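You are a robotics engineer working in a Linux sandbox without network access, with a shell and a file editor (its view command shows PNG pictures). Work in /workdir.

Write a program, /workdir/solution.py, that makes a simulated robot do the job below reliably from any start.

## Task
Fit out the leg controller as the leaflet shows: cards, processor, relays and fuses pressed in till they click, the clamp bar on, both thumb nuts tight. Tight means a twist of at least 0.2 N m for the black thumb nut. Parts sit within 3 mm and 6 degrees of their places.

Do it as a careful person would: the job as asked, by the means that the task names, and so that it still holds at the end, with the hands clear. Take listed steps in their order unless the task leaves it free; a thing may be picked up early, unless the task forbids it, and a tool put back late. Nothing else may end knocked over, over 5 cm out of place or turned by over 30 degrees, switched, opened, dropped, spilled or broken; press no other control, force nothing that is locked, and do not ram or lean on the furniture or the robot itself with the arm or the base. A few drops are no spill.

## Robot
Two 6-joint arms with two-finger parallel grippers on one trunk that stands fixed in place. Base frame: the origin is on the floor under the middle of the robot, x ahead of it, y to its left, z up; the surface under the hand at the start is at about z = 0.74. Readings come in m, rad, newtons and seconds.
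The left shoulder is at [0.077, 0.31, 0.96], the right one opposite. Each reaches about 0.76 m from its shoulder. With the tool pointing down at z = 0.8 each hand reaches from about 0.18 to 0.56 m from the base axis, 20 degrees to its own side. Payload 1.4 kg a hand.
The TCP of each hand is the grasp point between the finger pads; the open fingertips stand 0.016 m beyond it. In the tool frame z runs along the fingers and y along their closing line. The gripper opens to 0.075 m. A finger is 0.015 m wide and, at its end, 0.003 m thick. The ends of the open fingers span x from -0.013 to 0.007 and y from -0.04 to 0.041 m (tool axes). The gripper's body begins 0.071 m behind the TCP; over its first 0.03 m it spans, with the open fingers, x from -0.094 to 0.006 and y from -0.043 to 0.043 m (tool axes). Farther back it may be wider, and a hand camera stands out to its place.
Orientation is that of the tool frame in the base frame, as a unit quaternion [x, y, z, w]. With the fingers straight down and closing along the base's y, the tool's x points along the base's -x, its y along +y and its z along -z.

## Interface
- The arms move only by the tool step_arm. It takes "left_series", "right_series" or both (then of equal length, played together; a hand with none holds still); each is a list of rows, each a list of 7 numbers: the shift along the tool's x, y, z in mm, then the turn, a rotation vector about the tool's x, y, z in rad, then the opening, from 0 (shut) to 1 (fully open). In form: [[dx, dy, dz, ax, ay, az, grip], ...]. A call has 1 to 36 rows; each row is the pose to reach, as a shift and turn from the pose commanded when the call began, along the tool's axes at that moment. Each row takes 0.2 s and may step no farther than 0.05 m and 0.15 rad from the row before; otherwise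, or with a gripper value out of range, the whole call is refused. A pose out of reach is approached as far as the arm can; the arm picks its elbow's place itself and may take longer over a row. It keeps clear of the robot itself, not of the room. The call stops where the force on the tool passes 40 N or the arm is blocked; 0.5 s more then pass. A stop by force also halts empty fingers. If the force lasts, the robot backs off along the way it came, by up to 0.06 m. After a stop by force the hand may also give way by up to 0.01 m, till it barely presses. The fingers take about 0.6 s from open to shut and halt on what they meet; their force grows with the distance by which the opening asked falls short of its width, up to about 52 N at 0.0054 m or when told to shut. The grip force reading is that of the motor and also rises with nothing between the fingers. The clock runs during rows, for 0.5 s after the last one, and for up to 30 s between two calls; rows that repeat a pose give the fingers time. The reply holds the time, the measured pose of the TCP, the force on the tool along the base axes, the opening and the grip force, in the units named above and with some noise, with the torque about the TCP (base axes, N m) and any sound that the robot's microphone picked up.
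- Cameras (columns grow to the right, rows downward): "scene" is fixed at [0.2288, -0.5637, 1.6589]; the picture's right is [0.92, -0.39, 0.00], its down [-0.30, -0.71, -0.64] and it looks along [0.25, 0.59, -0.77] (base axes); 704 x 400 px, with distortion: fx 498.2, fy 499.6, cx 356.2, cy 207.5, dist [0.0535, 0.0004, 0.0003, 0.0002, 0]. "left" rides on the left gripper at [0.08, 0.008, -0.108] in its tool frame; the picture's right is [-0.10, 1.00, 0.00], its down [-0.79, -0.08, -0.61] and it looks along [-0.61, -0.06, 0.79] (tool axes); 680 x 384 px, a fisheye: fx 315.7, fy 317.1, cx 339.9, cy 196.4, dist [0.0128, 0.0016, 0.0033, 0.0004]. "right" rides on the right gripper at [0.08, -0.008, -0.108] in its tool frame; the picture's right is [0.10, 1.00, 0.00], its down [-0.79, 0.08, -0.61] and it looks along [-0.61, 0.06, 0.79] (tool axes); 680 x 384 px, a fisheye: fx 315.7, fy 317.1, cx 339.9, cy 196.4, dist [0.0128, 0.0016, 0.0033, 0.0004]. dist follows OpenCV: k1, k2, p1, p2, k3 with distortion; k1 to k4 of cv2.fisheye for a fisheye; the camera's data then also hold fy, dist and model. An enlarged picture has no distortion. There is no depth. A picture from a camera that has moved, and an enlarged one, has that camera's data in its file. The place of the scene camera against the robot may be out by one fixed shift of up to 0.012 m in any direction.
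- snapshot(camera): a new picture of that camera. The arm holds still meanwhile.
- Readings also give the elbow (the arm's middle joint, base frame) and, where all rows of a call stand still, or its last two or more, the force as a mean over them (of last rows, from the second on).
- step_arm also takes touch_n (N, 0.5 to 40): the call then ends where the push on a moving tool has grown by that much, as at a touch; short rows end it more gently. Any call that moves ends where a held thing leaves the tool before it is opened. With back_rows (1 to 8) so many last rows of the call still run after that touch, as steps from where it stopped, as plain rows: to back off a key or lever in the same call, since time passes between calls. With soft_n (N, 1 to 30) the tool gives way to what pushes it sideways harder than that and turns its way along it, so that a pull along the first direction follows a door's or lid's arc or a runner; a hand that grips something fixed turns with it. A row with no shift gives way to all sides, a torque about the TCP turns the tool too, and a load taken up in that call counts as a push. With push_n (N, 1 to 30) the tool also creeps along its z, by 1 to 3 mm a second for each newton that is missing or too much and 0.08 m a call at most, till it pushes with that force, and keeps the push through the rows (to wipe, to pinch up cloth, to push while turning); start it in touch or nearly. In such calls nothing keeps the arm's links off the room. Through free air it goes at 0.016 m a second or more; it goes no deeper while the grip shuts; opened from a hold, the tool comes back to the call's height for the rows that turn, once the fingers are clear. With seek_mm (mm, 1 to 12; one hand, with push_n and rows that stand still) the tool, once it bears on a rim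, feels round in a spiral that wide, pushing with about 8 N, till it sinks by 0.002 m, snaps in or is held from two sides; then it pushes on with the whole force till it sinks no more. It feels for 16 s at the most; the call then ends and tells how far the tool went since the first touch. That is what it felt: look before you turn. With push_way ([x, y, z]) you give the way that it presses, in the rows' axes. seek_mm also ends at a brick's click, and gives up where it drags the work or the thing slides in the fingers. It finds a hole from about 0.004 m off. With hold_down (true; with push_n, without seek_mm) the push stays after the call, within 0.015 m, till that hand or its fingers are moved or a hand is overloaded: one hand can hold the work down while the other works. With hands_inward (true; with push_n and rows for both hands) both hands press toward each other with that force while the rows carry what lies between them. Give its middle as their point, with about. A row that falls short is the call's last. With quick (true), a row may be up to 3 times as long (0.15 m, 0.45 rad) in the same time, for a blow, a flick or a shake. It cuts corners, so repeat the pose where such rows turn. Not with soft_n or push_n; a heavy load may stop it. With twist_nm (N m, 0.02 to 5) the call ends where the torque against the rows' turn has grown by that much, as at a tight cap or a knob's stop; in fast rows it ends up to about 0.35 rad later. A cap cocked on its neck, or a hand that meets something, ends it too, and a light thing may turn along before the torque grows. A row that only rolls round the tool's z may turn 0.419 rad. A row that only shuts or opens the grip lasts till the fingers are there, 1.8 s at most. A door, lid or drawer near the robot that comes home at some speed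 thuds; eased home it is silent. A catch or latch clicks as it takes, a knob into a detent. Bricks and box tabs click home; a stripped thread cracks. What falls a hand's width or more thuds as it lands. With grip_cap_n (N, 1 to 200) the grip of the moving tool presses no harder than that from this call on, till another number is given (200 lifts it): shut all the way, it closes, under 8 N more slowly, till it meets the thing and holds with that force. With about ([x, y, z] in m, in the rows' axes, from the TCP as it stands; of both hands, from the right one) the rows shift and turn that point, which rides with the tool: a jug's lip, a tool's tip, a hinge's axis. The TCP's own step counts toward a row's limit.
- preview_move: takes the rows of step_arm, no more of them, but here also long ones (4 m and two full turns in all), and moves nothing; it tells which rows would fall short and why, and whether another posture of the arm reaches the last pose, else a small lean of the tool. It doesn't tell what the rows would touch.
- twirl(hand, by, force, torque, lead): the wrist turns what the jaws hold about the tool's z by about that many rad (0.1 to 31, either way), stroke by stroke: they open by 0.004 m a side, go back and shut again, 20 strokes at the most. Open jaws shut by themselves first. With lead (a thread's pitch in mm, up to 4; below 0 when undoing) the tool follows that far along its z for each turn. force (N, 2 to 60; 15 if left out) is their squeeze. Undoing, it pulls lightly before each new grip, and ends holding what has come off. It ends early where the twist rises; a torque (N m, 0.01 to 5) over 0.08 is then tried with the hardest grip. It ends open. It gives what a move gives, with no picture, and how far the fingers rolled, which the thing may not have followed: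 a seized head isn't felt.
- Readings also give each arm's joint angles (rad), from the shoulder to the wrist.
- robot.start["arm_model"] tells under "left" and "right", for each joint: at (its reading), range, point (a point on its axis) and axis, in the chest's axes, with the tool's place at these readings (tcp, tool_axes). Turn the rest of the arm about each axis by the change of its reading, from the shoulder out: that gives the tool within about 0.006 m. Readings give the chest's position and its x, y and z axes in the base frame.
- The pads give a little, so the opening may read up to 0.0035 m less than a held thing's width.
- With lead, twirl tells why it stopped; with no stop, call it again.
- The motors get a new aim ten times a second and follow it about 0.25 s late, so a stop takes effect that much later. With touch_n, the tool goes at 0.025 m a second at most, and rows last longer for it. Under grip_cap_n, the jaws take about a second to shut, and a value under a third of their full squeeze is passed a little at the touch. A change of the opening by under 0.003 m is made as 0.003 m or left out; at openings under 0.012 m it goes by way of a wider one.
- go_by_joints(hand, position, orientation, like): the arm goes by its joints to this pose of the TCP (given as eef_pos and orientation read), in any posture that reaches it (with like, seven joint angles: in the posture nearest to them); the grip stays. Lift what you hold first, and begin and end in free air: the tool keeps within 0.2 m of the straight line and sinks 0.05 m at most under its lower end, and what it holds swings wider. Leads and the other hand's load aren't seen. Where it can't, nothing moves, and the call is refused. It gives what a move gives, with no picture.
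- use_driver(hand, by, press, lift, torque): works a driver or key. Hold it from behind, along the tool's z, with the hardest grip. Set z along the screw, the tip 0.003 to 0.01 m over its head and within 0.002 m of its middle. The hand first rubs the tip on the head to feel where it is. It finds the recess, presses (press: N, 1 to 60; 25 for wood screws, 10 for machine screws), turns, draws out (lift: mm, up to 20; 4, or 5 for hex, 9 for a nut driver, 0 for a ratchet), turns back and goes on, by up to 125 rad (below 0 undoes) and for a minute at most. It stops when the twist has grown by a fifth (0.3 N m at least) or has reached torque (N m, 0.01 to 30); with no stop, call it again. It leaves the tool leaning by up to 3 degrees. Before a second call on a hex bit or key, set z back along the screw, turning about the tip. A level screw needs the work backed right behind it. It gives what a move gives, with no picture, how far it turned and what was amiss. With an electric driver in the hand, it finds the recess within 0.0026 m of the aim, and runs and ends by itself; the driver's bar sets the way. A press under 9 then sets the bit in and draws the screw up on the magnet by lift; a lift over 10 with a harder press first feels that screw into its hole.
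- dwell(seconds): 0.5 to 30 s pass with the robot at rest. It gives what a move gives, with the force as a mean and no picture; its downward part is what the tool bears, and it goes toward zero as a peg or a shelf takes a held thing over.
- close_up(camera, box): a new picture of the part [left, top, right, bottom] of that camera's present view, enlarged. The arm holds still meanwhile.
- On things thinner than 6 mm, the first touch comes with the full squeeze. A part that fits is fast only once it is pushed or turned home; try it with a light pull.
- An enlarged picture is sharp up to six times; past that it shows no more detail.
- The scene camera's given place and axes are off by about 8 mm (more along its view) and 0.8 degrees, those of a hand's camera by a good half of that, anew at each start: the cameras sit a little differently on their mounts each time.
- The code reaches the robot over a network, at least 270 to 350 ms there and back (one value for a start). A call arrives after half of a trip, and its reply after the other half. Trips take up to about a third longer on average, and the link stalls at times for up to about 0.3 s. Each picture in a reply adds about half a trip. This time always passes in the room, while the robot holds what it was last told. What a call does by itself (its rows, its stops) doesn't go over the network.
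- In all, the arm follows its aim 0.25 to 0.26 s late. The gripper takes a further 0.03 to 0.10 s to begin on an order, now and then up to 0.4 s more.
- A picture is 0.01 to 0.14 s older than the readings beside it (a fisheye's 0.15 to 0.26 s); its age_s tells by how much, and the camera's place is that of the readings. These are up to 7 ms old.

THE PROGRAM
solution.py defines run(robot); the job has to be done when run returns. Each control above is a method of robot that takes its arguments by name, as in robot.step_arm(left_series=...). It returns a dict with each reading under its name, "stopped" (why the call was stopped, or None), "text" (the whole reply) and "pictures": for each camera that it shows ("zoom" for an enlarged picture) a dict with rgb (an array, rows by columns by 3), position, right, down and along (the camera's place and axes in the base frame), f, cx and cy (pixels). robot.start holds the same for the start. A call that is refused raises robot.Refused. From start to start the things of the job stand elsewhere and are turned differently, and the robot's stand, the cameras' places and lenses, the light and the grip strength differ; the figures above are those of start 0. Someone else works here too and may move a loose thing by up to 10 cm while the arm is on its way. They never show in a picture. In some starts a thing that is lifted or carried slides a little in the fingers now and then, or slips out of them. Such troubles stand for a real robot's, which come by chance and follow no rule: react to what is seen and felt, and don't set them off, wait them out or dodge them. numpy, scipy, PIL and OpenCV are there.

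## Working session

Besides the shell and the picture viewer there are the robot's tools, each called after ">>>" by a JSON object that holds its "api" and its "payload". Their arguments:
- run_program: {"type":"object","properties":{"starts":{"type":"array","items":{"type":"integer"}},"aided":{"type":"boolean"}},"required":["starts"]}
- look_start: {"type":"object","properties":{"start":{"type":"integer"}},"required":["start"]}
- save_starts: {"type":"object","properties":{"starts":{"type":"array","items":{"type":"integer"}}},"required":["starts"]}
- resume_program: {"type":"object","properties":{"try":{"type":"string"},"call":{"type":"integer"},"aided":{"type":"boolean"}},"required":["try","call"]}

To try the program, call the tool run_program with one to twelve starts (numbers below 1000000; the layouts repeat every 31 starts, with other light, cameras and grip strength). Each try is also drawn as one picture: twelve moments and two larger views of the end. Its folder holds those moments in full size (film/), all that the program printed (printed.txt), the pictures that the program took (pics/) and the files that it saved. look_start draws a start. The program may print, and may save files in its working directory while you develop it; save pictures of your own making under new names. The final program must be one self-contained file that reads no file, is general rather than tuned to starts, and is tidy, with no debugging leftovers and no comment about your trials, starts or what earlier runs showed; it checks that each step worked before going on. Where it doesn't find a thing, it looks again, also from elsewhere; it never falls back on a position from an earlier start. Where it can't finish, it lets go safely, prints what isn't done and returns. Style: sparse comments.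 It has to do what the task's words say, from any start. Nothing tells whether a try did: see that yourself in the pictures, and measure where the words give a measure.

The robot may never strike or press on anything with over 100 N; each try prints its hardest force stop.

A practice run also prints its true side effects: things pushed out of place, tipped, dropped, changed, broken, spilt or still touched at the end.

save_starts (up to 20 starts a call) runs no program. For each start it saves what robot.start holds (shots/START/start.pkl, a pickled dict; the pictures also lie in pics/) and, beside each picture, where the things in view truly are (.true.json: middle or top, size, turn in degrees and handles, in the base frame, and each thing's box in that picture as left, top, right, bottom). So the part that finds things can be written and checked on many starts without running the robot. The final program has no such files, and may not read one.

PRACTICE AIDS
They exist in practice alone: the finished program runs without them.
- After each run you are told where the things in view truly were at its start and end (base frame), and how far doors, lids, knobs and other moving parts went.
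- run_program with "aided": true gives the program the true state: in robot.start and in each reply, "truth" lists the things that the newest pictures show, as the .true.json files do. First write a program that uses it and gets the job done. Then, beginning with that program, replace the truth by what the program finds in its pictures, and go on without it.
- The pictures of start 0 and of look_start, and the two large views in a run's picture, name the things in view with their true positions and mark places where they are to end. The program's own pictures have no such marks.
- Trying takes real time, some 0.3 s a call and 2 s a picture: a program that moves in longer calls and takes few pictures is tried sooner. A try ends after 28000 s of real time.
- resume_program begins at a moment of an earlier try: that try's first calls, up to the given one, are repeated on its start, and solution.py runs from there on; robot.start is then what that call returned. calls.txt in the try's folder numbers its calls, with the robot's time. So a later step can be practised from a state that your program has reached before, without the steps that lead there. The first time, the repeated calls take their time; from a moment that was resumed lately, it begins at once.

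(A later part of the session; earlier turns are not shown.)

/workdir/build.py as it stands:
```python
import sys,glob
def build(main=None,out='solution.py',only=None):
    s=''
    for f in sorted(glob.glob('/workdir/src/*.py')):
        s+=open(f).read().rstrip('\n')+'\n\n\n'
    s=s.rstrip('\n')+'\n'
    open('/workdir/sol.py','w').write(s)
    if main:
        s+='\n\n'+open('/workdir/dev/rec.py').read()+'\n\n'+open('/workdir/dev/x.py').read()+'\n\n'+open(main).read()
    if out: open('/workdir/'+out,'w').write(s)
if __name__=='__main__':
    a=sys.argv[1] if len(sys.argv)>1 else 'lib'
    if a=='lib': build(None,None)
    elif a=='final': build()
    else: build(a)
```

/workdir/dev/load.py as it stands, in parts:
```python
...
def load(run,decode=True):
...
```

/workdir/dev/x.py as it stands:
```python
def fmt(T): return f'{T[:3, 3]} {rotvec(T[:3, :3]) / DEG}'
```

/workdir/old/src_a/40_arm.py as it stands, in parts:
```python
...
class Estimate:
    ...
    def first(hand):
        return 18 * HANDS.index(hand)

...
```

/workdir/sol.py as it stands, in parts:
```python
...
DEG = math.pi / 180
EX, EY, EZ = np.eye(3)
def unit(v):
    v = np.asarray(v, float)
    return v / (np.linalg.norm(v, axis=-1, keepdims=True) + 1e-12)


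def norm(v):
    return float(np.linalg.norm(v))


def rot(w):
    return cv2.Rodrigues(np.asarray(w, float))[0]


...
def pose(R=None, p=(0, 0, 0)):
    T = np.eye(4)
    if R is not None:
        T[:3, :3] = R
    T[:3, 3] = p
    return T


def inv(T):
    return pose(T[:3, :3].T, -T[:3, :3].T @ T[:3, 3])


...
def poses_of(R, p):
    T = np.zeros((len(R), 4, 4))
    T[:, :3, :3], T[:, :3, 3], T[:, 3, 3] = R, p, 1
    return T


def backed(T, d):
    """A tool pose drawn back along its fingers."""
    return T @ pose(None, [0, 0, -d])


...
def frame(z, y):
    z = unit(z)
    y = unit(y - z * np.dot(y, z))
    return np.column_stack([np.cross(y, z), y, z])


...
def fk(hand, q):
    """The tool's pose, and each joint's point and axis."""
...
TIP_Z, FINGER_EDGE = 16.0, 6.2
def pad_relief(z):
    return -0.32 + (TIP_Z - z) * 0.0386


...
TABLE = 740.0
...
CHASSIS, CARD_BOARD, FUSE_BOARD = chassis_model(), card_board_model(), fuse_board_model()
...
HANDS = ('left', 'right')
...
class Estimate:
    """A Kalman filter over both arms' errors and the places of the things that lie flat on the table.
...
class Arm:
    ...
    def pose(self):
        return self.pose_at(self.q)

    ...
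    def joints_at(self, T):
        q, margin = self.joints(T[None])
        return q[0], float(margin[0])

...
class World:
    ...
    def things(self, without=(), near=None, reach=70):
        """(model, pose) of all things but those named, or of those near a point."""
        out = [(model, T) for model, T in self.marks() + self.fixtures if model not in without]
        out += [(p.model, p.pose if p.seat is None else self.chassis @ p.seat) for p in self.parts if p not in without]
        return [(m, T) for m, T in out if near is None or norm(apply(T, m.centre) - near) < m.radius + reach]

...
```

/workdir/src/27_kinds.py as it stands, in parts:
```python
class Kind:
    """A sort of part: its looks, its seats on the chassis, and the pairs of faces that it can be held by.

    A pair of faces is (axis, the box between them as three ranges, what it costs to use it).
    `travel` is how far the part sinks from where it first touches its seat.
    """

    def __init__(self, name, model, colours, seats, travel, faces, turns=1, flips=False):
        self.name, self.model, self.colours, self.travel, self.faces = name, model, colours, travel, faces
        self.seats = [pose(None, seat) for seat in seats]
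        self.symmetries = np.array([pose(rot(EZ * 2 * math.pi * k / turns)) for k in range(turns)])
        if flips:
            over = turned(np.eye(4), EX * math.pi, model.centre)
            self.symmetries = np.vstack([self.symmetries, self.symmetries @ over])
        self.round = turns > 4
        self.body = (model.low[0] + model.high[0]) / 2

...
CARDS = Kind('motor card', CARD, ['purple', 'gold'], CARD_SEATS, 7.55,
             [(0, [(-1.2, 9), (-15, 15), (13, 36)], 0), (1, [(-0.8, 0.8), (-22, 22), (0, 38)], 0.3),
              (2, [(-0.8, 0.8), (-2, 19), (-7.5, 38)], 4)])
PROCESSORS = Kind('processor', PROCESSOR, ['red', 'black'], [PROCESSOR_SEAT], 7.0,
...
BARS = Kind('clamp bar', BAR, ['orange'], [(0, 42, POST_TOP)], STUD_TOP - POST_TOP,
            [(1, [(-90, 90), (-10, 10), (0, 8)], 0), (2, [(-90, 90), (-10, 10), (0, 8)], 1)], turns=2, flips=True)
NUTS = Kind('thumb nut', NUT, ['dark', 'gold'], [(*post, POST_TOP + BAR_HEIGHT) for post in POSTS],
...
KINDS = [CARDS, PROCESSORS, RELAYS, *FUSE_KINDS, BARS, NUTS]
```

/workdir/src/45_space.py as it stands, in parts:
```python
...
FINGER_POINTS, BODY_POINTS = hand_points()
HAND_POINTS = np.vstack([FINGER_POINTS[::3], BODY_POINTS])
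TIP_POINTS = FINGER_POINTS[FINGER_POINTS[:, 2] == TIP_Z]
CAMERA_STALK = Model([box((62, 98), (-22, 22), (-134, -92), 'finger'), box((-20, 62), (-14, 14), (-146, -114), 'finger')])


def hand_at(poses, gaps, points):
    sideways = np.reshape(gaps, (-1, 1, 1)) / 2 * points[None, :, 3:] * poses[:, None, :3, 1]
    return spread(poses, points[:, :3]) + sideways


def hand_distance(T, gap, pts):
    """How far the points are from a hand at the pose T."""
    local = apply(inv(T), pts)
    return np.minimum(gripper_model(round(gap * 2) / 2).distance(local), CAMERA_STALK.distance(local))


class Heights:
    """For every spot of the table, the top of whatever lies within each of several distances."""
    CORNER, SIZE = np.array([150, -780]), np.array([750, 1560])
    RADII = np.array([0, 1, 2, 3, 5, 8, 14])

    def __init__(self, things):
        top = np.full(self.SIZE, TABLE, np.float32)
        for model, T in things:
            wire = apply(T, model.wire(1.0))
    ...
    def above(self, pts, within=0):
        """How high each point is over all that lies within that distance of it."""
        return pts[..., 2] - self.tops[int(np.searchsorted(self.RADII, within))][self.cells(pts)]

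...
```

```bash
cd /workdir; export OMP_NUM_THREADS=1 OPENBLAS_NUM_THREADS=1; python3 - <<'E'
s=open('src/45_space.py').read()
a=s.index("CAMERA_STALK ="); b=s.index("def hand_at(")
s=s[:a]+"\n\n"+s[b:]
a=s.index("def hand_distance("); b=s.index("class Heights")
s=s[:a]+'''def swept_edge(z):
    return np.minimum(9.22 - 29.44 + 0.92 * z, 13.45 + 1.85 * z)


def hand_distance(pts, gap, spare=0.0):
    """How far points in the tool's frame are from the fingers, which may open by `spare` a side, and from the rest."""
    x, y, z = pts[..., 0], np.abs(pts[..., 1]), pts[..., 2]
    most = functools.partial(functools.reduce, np.maximum)
    out = y - gap / 2
    thick = np.minimum(np.maximum(5.55 - 0.183 * z, 3.5 - 0.41 * z), 22.8)
    finger = most([z - TIP_Z, x - FINGER_EDGE, 0.73 * (swept_edge(z) - x), pad_relief(z) - out,
                   0.95 * (out - thick - spare), -56 - z])
    palm = most([np.abs(x + 44) - 50, y - np.maximum(48, gap / 2 + 23), np.abs(z + 67) - 13])
    wrist = most([np.hypot(x + 44, y) - 32, np.abs(z + 150) - 70])
    camera = most([np.abs(x - 80) - 18, y - 22, np.abs(z + 113) - 21])
    stalk = most([np.abs(x - 21) - 41, y - 14, np.abs(z + 130) - 16])
    return finger, functools.reduce(np.minimum, [palm, wrist, camera, stalk])


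def hands_apart(A, gap_a, B, gaps_b, spare=4.0):
    """The play between a hand at A and each of the hands at B; their bodies count as larger than they are."""
    gaps_b = np.broadcast_to(gaps_b, len(B))
    play = np.full(len(B), -1.0)
    i = np.arange(len(B))
    to_a = np.float32(inv(A) @ B)
    for points, margin in ((BODY_POINTS[::5], 7), (FINGER_POINTS, 0), (BODY_POINTS, 7)):
        found = np.full(len(i), np.inf)
        for poses, gap, other in ((to_a[i], gaps_b[i], gap_a), (np.linalg.inv(to_a[i]), gap_a, gaps_b[i, None])):
            outer = np.abs(points[:, 1]) > 0
            wide = np.float32(points + np.outer(outer * points[:, 3] * spare, [0, 1, 0, 0]))
            finger, body = hand_distance(hand_at(poses, np.float32(gap), wide), np.float32(other), spare)
            found = np.minimum(found, np.minimum(finger - margin / 2, body - 7).min(1, initial=np.inf))
        play[i] = np.where(play[i] < 0, found, np.minimum(play[i], found))
        i = i[found > 0]
    return play


def arm_links(hand, q):
    joints = fk(hand, q)[1]
    return np.vstack([np.linspace(joints[2], joints[3], 6), np.linspace(joints[3], joints[4], 3)])


'''+s[b:]
s=s.replace("9.22 - 29.44 + 0.92 * z","0.92 * z - 20.2").replace("13.45 + 1.85 * z","1.85 * z + 13.5")
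open('src/45_space.py','w').write(s)

s=open('src/27_kinds.py').read()
s=s.replace("(1, [(-0.8, 0.8), (-22, 22), (0, 38)], 0.3),\n              (2,","(1, [(-0.8, 0.8), (-22, 22), (0, 38)], 0.3),\n              (1, [(1, 9), (-15.1, 15.1), (13, 36)], 0.2), (2,")
open('src/27_kinds.py','w').write(s)
E
cat > src/55_grasps.py <<'E'
# ---------------------------------------------------------------- grasps, and the way from hand to hand

HANDOVER_COST = 3.0
RELEASE = 4.0    # how far each finger opens to let go


class Grasps:
    """Poses of the tool in a part's frame; alike ones are of the same `sort`."""

    def __init__(self, T, width, cost, lever, sort):
        self.T, self.width, self.cost, self.lever, self.sort = T, width, cost, lever, sort

    def __len__(self):
        return len(self.cost)

    def __getitem__(self, i):
        return Grasps(self.T[i], self.width[i], self.cost[i], self.lever[i], self.sort[i])

    def costing(self, cost):
        return Grasps(self.T, self.width, cost, self.lever, self.sort)

    @staticmethod
    def joined(sets):
        return Grasps(*[np.concatenate([getattr(g, a) for g in sets]) for a in ('T', 'width', 'cost', 'lever', 'sort')])

    def under(self, symmetries):
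        return Grasps.joined([Grasps(S @ self.T, self.width, self.cost, self.lever, self.sort * 32 + k)
                              for k, S in enumerate(symmetries)])

    def varied(self, count):
        """The cheapest grasp of each sort, cheapest first."""
        order = np.argsort(self.cost, kind='stable')[:np.isfinite(self.cost).sum()]
        return self[order[np.sort(np.unique(self.sort[order], return_index=True)[1])[:count]]]


def face_grasps(kind, number, axis, ranges, cost):
    low, high = np.array(ranges, float).T
    middle, width, across = (low + high) / 2, high[axis] - low[axis], np.eye(3)[axis]
    lines = [np.linspace(a, b, min(int((b - a) / 1.5), 60) + 1) if k != axis and b - a > 2 else [(a + b) / 2]
             for k, (a, b) in enumerate(ranges)]
    face = np.array(list(itertools.product(*lines))) - middle
    pitch = max(3.0, (high - low).max() / 16)
    wire, sets = kind.model.wire(2.5), []
    for k, side in itertools.product(range(24), (1, -1)):
        R = frame(rot(across * k * 15 * DEG) @ np.roll(across, 1), side * across)
        x, _, z = (face @ R).T
        reach = x.max() // pitch + 2
        spots = np.array([(a, 0, z.min() + depth - TIP_Z) for a in np.arange(-reach, reach + 1) * pitch
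                          for depth in (5, 6.2, 7.4, 8.6, 10, 12, 14, 17, 20, 24, 28) if depth < np.ptp(z) + 8])
        x, z = x - spots[:, :1], z - spots[:, 2:]
        touched = (z < TIP_Z - 1.2) & (z > -12) & (x < FINGER_EDGE - 1.2) & (x > swept_edge(z) + 1.6)
        share = touched / (touched.sum(1, keepdims=True) + 1e-9)
        centre = share @ face
        size = np.sqrt(np.maximum(share @ (face * face).sum(1) - (centre * centre).sum(1), 0))
        finger, body = hand_distance(((wire - middle) @ R)[None] - spots[:, None], width)
        i = np.flatnonzero((size > 1.9) & (finger.min(1) > -0.75) & (body.min(1) > 8))
        lever = np.linalg.norm((centre[i] + middle - kind.model.centre * EZ)[:, :2] * (1 - across[:2]), axis=1)
        costs = cost + 3 * np.maximum(1 - size[i] / 5, 0) + 0.6 * np.linalg.norm(centre[i], axis=1) / kind.model.radius
        place = np.round(centre[i] @ R / (2 * pitch)) @ [1, 0, 40] + 400
        sets.append(Grasps(poses_of(np.tile(R, (len(i), 1, 1)), middle + spots[i] @ R.T), np.full(len(i), width),
                           costs, lever, ((number * 24 + k) * 2 + (side > 0)) * 1000 + place.astype(int)))
    return Grasps.joined(sets)


@functools.lru_cache(None)
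def grasps_of(kind):
    return Grasps.joined([face_grasps(kind, number, *face) for number, face in enumerate(kind.faces)])


def posture_costs(arm, poses, ways=()):
    """What it costs the arm to reach each pose and to leave it by the given shifts; inf where it cannot."""
    margin = arm.joints(poses)[1]
    for way in ways:
        margin = np.minimum(margin, arm.joints(poses_of(poses[:, :3, :3], poses[:, :3, 3] + way))[1] + 0.04)
    return np.where(margin > 0.06, 8 * np.maximum(0.25 - margin, 0), np.inf)


def way_up(poses):
    """The steepest direction that lies between the fingers."""
    y = poses[..., :3, 1]
    return unit(EZ - y * y[..., 2:] - 0.01 * poses[..., :3, 2])


def pick_costs(arm, heights, poses, widths):
    """What it costs to shut the fingers at each pose, and how far each finger should stand off beforehand."""
    ways = way_up(poses)
    cost = posture_costs(arm, poses, [45 * ways, 45 * EZ]) + 3 * poses[:, 2, 1] ** 2 + 0.4 * (1 + poses[:, 2, 2])
    i = np.flatnonzero(np.isfinite(cost) & (poses[:, 2, 2] < 0.05) & (ways[:, 2] > 0.5))
    play, stand_off = np.full(len(poses), -1.0), np.zeros(len(poses))
    for spare in (2.0, 3.0, 4.5, 7.0):
        room = np.minimum(heights.room(poses[i], widths[i] + 2 * spare) + 0.3, spare - 0.5)
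        better = i[room > play[i]]
        play[better], stand_off[better] = room[room > play[i]], spare
        i = i[(room >= spare - 0.5)]
    i = np.flatnonzero(play > 0)
    aslant = i[ways[i, 2] < 0.98]
    for back in (6, 14, 28):
        raised = poses_of(poses[aslant, :3, :3], poses[aslant, :3, 3] + back * ways[aslant])
        play[aslant[heights.room(raised, widths[aslant] + 2 * stand_off[aslant]) < 0]] = -1
    cost[i] += 0.6 * np.maximum(1.5 - heights.above(hand_at(poses[i], widths[i] + 2 * stand_off[i],
                                                             FINGER_POINTS)).min(1), 0)
    return np.where(play > 0, cost + np.interp(play, [0.3, 1.3, 2.4, 4, 5.3], [5, 2.2, 0.9, 0.2, 0]), np.inf), stand_off


def seat_costs(arm, heights, kind, seat, grasps):
    """What it costs to set a part on a seat with each grasp, for each way round that it fits."""
    poses = (seat @ kind.symmetries[:, None] @ grasps.T).reshape(-1, 4, 4)
    widths = np.tile(grasps.width, len(kind.symmetries))
    cost = np.full(len(poses), np.inf)
    i = np.flatnonzero((poses[:, 2, 2] < 0.05) & (np.abs(poses[:, 2, 1]) < 0.3))
    cost[i] = posture_costs(arm, poses[i], [EZ * (kind.travel + 25)]) + 3 * (1 + poses[i, 2, 2])
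    i = np.flatnonzero(np.isfinite(cost))
    play = np.minimum(heights.room(poses[i], widths[i] + 2 * RELEASE) + 1, heights.room(poses[i], widths[i]))
    play[heights.above(hand_at(poses[i], widths[i], FINGER_POINTS)).min(1, initial=np.inf) < 1.5] = -1
    cost[i] += np.where(play > 0, np.interp(play, [1, 2, 3, 5], [2.5, 1, 0.4, 0]), np.inf)
    return cost.reshape(len(kind.symmetries), -1) + grasps.cost + grasps.lever * kind.fussiness


def handover_costs(grasp, takers):
    """What it costs to take a part, with each of several grasps, from a hand that holds it so."""
    play = hands_apart(grasp.T, grasp.width, takers.T, takers.width, RELEASE)
    return np.where(play > 1.5, HANDOVER_COST + np.interp(play, [1.5, 3, 6], [3, 1, 0]), np.inf)


TURNS = Rotation.random(500, random_state=1).as_matrix()
MEETING_PLACES = np.array(list(itertools.product((340, 400, 460), (-90, 0, 90), (860, 930))), float)


def meeting(giver, taker, heights, held, taken):
    """The pose of a part at which one hand can take it from the other, and what that costs."""
    def costs(poses):
        cost = 0.008 * (poses[:, 2, 3] - TABLE - 100)
        for arm, grasp in ((giver, held), (taker, taken)):
            tool = poses @ grasp.T
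            cost += posture_costs(arm, tool, [-55 * tool[:, :3, 2]]) + 0.5 * np.maximum(tool[:, 2, 2], 0)
        for i in np.argsort(cost)[:min(40, np.isfinite(cost).sum())]:
            tools = np.array([backed(poses[i] @ g.T, d) for g in (held, taken) for d in (0, 55)])
            pts = hand_at(tools, 50, HAND_POINTS)
            links = [arm_links(arm.hand, arm.joints_at(T)[0]) for arm, T in ((giver, tools[0]), (taker, tools[2]))]
            if heights.above(pts, 14).min() > 25 and pts[..., 0].min() > 200 and \
                    np.linalg.norm(links[0][:, None] - links[1], axis=2).min() > 130:
                return poses[i], cost[i]
        return None, np.inf

    T, cost = costs(poses_of(np.repeat(TURNS, len(MEETING_PLACES), 0), np.tile(MEETING_PLACES, (len(TURNS), 1))))
    jitter = np.random.default_rng(0).normal(size=(400, 6)) * (np.arange(400) > 0)[:, None]
    for scale in (1.0, 0.5) * (T is not None):
        T, cost = costs(poses_of(Rotation.from_rotvec(jitter[:, :3] * 0.2 * scale).as_matrix() @ T[:3, :3],
                                 T[:3, 3] + jitter[:, 3:] * 20 * scale))
    return T, max(cost, 0)


class Route:
    """The cheapest ways to get a part of one kind onto one of the given seats."""

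    def __init__(self, arms, heights, kind, seats):
        self.arms, self.heights, self.kind, self.seats = arms, heights, kind, seats
        self.grasps = grasps_of(kind)
        self.direct = {arm: self.seat_costs(arm, self.grasps).min((0, 1)) for arm in arms}
        self.ends = {}

    def other(self, arm):
        return self.arms[1 - self.arms.index(arm)]

    def seat_costs(self, arm, grasps):
        return np.array([seat_costs(arm, self.heights, self.kind, seat, grasps) for seat in self.seats])

    def all_round(self, grasps, count):
        grasps = grasps.varied(count)
        return grasps.under(self.kind.symmetries).varied(2 * count) if self.kind.round else grasps

    def takers(self, arm, handovers):
        """Grasps of this arm with what it costs to finish from each, with so many more handovers."""
        if (arm, handovers) not in self.ends:
            if handovers == 0:
                ends = self.all_round(self.grasps.costing(self.direct[arm]), 260)
            else:
                onward = self.takers(self.other(arm), handovers - 1)[:120]
                ends = self.all_round(self.grasps, 500)
                ends = ends[np.random.default_rng(0).permutation(len(ends))[:150]]
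                cost = [(handover_costs(ends[i], onward) + onward.cost).min(initial=np.inf) for i in range(len(ends))]
                ends = ends.costing(ends.cost + cost + 1).varied(150)
            self.ends[arm, handovers] = ends
        return self.ends[arm, handovers]

    def handover(self, giver, holds, bound):
        """The cheapest of these holds to be handed on, if under `bound`: (cost, hold, the taker's grasp, where)."""
        best, taker = (bound, None, None, None), self.other(giver)
        for more in range(3):
            if not len(holds) or holds.cost[0] + (HANDOVER_COST + 1) * (more + 1) > best[0]:
                break
            takers, pairs = self.takers(taker, more), []
            limit = best[0]
            for i in range(len(holds)):
                some = np.flatnonzero(holds.cost[i] + HANDOVER_COST + takers.cost < limit)
                costs = holds.cost[i] + handover_costs(holds[i], takers[some]) + takers.cost[some]
                pairs += [(costs[j], i, some[j]) for j in np.argsort(costs)[:8] if costs[j] < limit]
                limit = min(limit, costs.min(initial=np.inf) + 3)
            for cost, i, j in sorted(pairs)[:25]:
                if cost + 0.5 < best[0]:
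                    T, extra = meeting(giver, taker, self.heights, holds[i], takers[j])
                    if cost + extra < best[0]:
                        best = cost + extra, holds[i], takers[j], T
        return best

    def start(self, part, heights, shunned=()):
        """The cheapest way to pick the part up: (cost, arm, grasp, how far the fingers stand off)."""
        grasps = self.grasps.under(self.kind.symmetries) if self.kind.round else self.grasps
        poses, options, picks = part.pose @ grasps.T, [(np.inf, None, None)], {}
        for arm in self.arms:
            cost = pick_costs(arm, heights, poses, grasps.width)[0]
            for tried in shunned:
                cost += 1.5 * ((np.einsum('nij,ij->n', poses[:, :3, :3], tried[:3, :3]) > 2.8) &
                               (np.linalg.norm(poses[:, :3, 3] - tried[:3, 3], axis=1) < 12))
            total = cost + np.resize(self.direct[arm], len(cost))
            options.append((total.min(), arm, grasps[total.argmin()]))
            picks[arm] = grasps.costing(cost + grasps.cost).varied(120)
        for arm in self.arms:
            cost, hold, _, _ = self.handover(arm, picks[arm], min(option[0] for option in options))
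            if hold is not None:
                options.append((cost, arm, hold))
        return min(options, key=lambda option: option[0])
E
python3 - <<'E'
s=open('/workdir/src/27_kinds.py').read()
s=s.replace("turns=1, flips=False):","turns=1, flips=False, fussiness=0.1):")
s=s.replace("        self.round = turns > 4\n","        self.round, self.fussiness = turns > 4, fussiness\n")
s=s.replace("turns=2, flips=True)","turns=2, flips=True,\n            fussiness=0)")
s=s.replace("    `travel` is how far the part sinks from where it first touches its seat.\n","    `travel` is how far the part sinks from where it first touches its seat;\n    `fussiness` is the cost per mm of holding it off its middle meanwhile.\n")
open('/workdir/src/27_kinds.py','w').write(s)
E
python3 build.py; cat > dev/feas.py <<'E'
from dev.off import *
import json,pickle
class A0(Arm):
    def __init__(s,hand): s.hand=hand; s.estimate=Estimate(); s.slack=0
arms=[A0(h) for h in HANDS]
for k in KINDS:
    t=time.time(); g=grasps_of(k); print(k.name,len(g),len(np.unique(g.sort)),np.bincount(g.sort//48000),round(time.time()-t,1))
for s in range(31):
    T=json.load(open(f'shots/{s}/pics/000_scene.true.json')); T=T if isinstance(T,list) else T['things']
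    c=[t for t in T if 'chassis' in t['name']]
    if not c: print(s,'none'); continue
    c=c[0]; C=pose(rot(EZ*c['yaw']*DEG),[c['centre'][0]*1000,c['centre'][1]*1000,TABLE]); things=[(CHASSIS,C)]; out=[]; t=time.time()
    for k in KINDS:
        for seat in k.seats:
            H=Heights(things); g=grasps_of(k); r=[]
            for a in arms:
                cost=seat_costs(a,H,k,C@seat,g); i=np.unravel_index(cost.argmin(),cost.shape)
                r.append((cost[i],math.acos(np.clip(-(C@seat@k.symmetries[i[0]]@g.T[i[1]])[2,2],-1,1))/DEG))
            out.append('/'.join('-' if not np.isfinite(x[0]) else f'{x[0]:.0f}' for x in r)+f'@{min(r)[1]:.0f}')
            things.append((k.model,C@seat))
    print(s,C[:2,3].round(),c['yaw'],' '.join(out),round(time.time()-t))
E
timeout 560 python3 -m dev.feas
```

```text
motor card 6960 865 [1685 2720  683 1872] 1.0
processor 7412 787 [1241 1223 2864 2084] 0.9
relay 15276 1612 [5580 5292 4404] 0.4
red fuse 11208 988 [5388 3668 2152] 0.3
orange fuse 11208 988 [5388 3668 2152] 0.3
green fuse 11208 988 [5388 3668 2152] 0.3
yellow fuse 11208 988 [5388 3668 2152] 0.3
clamp bar 4052 316 [1824 2228] 0.5
thumb nut 4064 312 [ 984 3080] 0.1
0 [470.  54.] 34.0 0/0@0 0/0@0 0/1@0 0/1@0 0/0@15 1/1@30 1/1@30 0/0@15 0/0@0 0/0@0 0/0@0 0/0@0 1/1@0 1/2@15 4
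1 [497. -70.] 3.0 0/0@15 1/0@15 1/0@15 1/1@30 1/0@15 2/1@30 -/1@30 1/0@0 1/0@0 1/0@0 1/0@0 0/0@0 1/1@0 2/2@45 3
2 [510. -63.] -15.0 0/0@15 1/1@30 1/1@30 -/1@45 1/0@15 2/1@30 -/1@30 1/0@0 1/0@0 0/0@0 0/0@0 0/0@15 1/1@0 3/2@45 3
3 [528. 135.] -172.0 1/-@30 1/2@30 0/1@15 0/1@0 0/2@0 0/1@0 0/1@0 0/-@15 0/-@15 1/-@30 1/-@30 0/1@0 2/3@45 1/1@0 3
4 [566. 139.] -89.0 1/-@30 1/6@30 1/4@30 1/2@30 0/2@15 0/1@15 1/1@30 0/2@0 0/5@0 0/-@0 0/-@0 -/5@75 1/-@30 2/2@45 2
5 [509. 132.] -91.0 0/5@0 0/3@0 1/2@30 1/1@30 0/1@0 0/1@0 0/1@15 0/2@0 0/2@0 0/-@0 0/-@0 0/2@15 1/5@15 1/2@30 3
6 [473.  51.] 76.0 0/0@0 0/0@0 0/1@0 0/1@0 0/1@0 0/1@0 0/2@0 0/1@15 1/0@15 1/0@15 1/0@15 0/0@0 1/1@0 1/2@0 3
7 [506.  54.] 171.0 1/1@30 1/1@15 0/0@15 0/0@15 0/1@0 0/1@0 0/1@0 0/1@15 1/2@30 1/2@30 1/-@30 0/1@15 2/2@45 1/1@0 3
8 [511.  59.] 160.0 1/1@30 1/1@15 0/1@0 0/0@0 0/1@0 0/1@0 0/1@0 0/1@15 1/2@30 1/2@30 1/2@45 0/1@0 2/2@45 1/1@0 3
9 [520.  50.] -90.0 1/2@30 1/1@30 1/1@30 1/1@30 0/0@15 0/0@15 1/0@15 0/1@0 0/1@0 0/1@0 0/1@0 1/2@30 1/3@30 2/1@30 3
10 [513.  55.] 85.0 0/0@15 0/1@15 0/1@0 0/1@0 0/1@15 0/2@15 0/-@15 1/1@30 1/1@30 1/1@30 1/1@30 0/0@0 1/1@0 1/2@0 3
11 [504.  55.] 159.0 1/1@30 1/1@15 0/0@0 0/0@0 0/1@0 0/1@0 0/1@0 0/1@15 1/1@30 1/2@30 1/2@45 0/1@0 2/2@45 1/1@0 3
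12 [534.  89.] 81.0 0/1@15 0/1@15 0/2@15 0/3@0 1/3@30 1/-@30 1/-@30 1/2@30 1/1@30 1/1@30 1/1@30 0/1@0 1/1@15 1/3@0 3
13 [512.  44.] -99.0 1/2@30 1/1@30 1/1@30 1/1@30 0/0@15 0/0@15 1/0@0 0/1@0 0/1@0 0/2@0 0/1@0 -/1@30 1/3@15 2/1@30 3
14 [518.  67.] -1.0 0/1@0 0/1@0 0/2@15 1/5@30 0/1@30 1/1@30 1/2@45 0/1@15 0/0@15 0/0@0 0/0@0 0/1@0 1/1@0 2/3@30 3
15 [494. -58.] -152.0 1/1@30 1/0@15 1/0@0 1/0@0 0/0@0 0/0@0 0/0@0 1/0@15 1/1@30 1/1@30 1/1@30 -/0@0 2/2@45 1/1@0 3
16 [519. 157.] -87.0 0/-@0 0/5@0 1/2@30 1/2@30 0/1@0 0/1@0 0/1@15 0/2@0 0/3@0 0/-@0 0/-@0 0/3@15 1/-@15 1/2@30 3
17 [476.  55.] -92.0 0/1@15 0/1@15 1/1@30 1/1@30 0/0@0 0/0@0 0/0@0 0/1@0 0/1@0 0/1@0 0/1@0 0/1@15 1/2@0 1/1@15 3
18 [520.  50.] -90.0 1/2@30 1/1@30 1/1@30 1/1@30 0/0@15 0/0@15 1/0@15 0/1@0 0/1@0 0/1@0 0/1@0 1/2@30 1/3@30 2/1@30 3
19 [474. -55.] -85.0 1/1@30 1/1@30 1/0@15 2/0@0 0/0@0 1/0@0 1/0@0 0/0@0 0/0@0 0/0@0 0/0@0 1/0@15 1/1@15 2/1@0 3
20 [507. -76.] 170.0 6/0@15 2/0@15 1/0@0 1/0@0 0/0@15 0/0@15 0/0@0 1/1@30 -/1@30 -/1@45 2/1@45 1/0@0 3/1@30 1/1@0 3
21 [496.  38.] 32.0 0/0@0 0/1@0 0/1@15 0/2@15 1/0@30 1/1@30 1/1@45 0/0@15 0/0@0 0/0@0 0/0@0 0/0@0 1/1@0 1/2@15 3
22 [520.  50.] -90.0 1/2@30 1/1@30 1/1@30 1/1@30 0/0@15 0/0@15 1/0@15 0/1@0 0/1@0 0/1@0 0/1@0 1/2@30 1/3@30 2/1@30 3
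23 [515. -60.] -97.0 1/1@30 1/1@30 1/1@30 2/1@30 1/0@0 1/0@0 1/0@0 1/0@15 0/0@15 0/1@15 0/1@15 3/1@30 1/2@30 3/1@15 3
24 [491.  29.] 166.0 1/1@30 0/0@15 0/0@15 0/0@0 0/1@0 0/1@0 0/0@0 0/1@15 1/1@30 1/1@30 1/2@45 0/0@0 2/1@30 1/1@0 3
25 [497.   1.] -9.0 0/1@0 0/1@15 0/1@15 1/1@30 0/0@15 1/1@30 1/1@45 0/0@15 0/0@0 0/0@0 0/0@0 0/1@0 1/1@0 2/2@45 3
26 [520.  61.] -93.0 1/2@30 1/2@30 1/1@30 1/1@30 0/0@15 0/0@15 1/0@15 0/1@0 0/1@0 0/2@0 0/2@0 1/1@45 1/3@30 2/1@30 3
27 [474. 111.] 159.0 0/1@0 0/1@0 0/1@0 0/0@0 0/1@0 0/1@0 0/1@0 0/1@0 0/1@15 0/2@15 1/2@30 0/0@0 1/2@30 1/1@0 3
28 [520.  50.] -90.0 1/2@30 1/1@30 1/1@30 1/1@30 0/0@15 0/0@15 1/0@15 0/1@0 0/1@0 0/1@0 0/1@0 1/2@30 1/3@30 2/1@30 3
29 [521.  49.] 79.0 0/0@15 0/1@15 0/1@15 0/2@0 1/1@30 1/3@30 1/-@30 1/1@30 1/1@30 1/1@30 1/1@30 0/0@0 1/1@0 1/2@0 3
30 [514. -35.] -93.0 1/1@30 1/1@30 1/1@30 2/1@30 0/0@15 1/0@0 1/0@0 0/0@15 0/0@15 0/1@15 0/1@0 1/1@15 1/2@30 3/1@15 3
```

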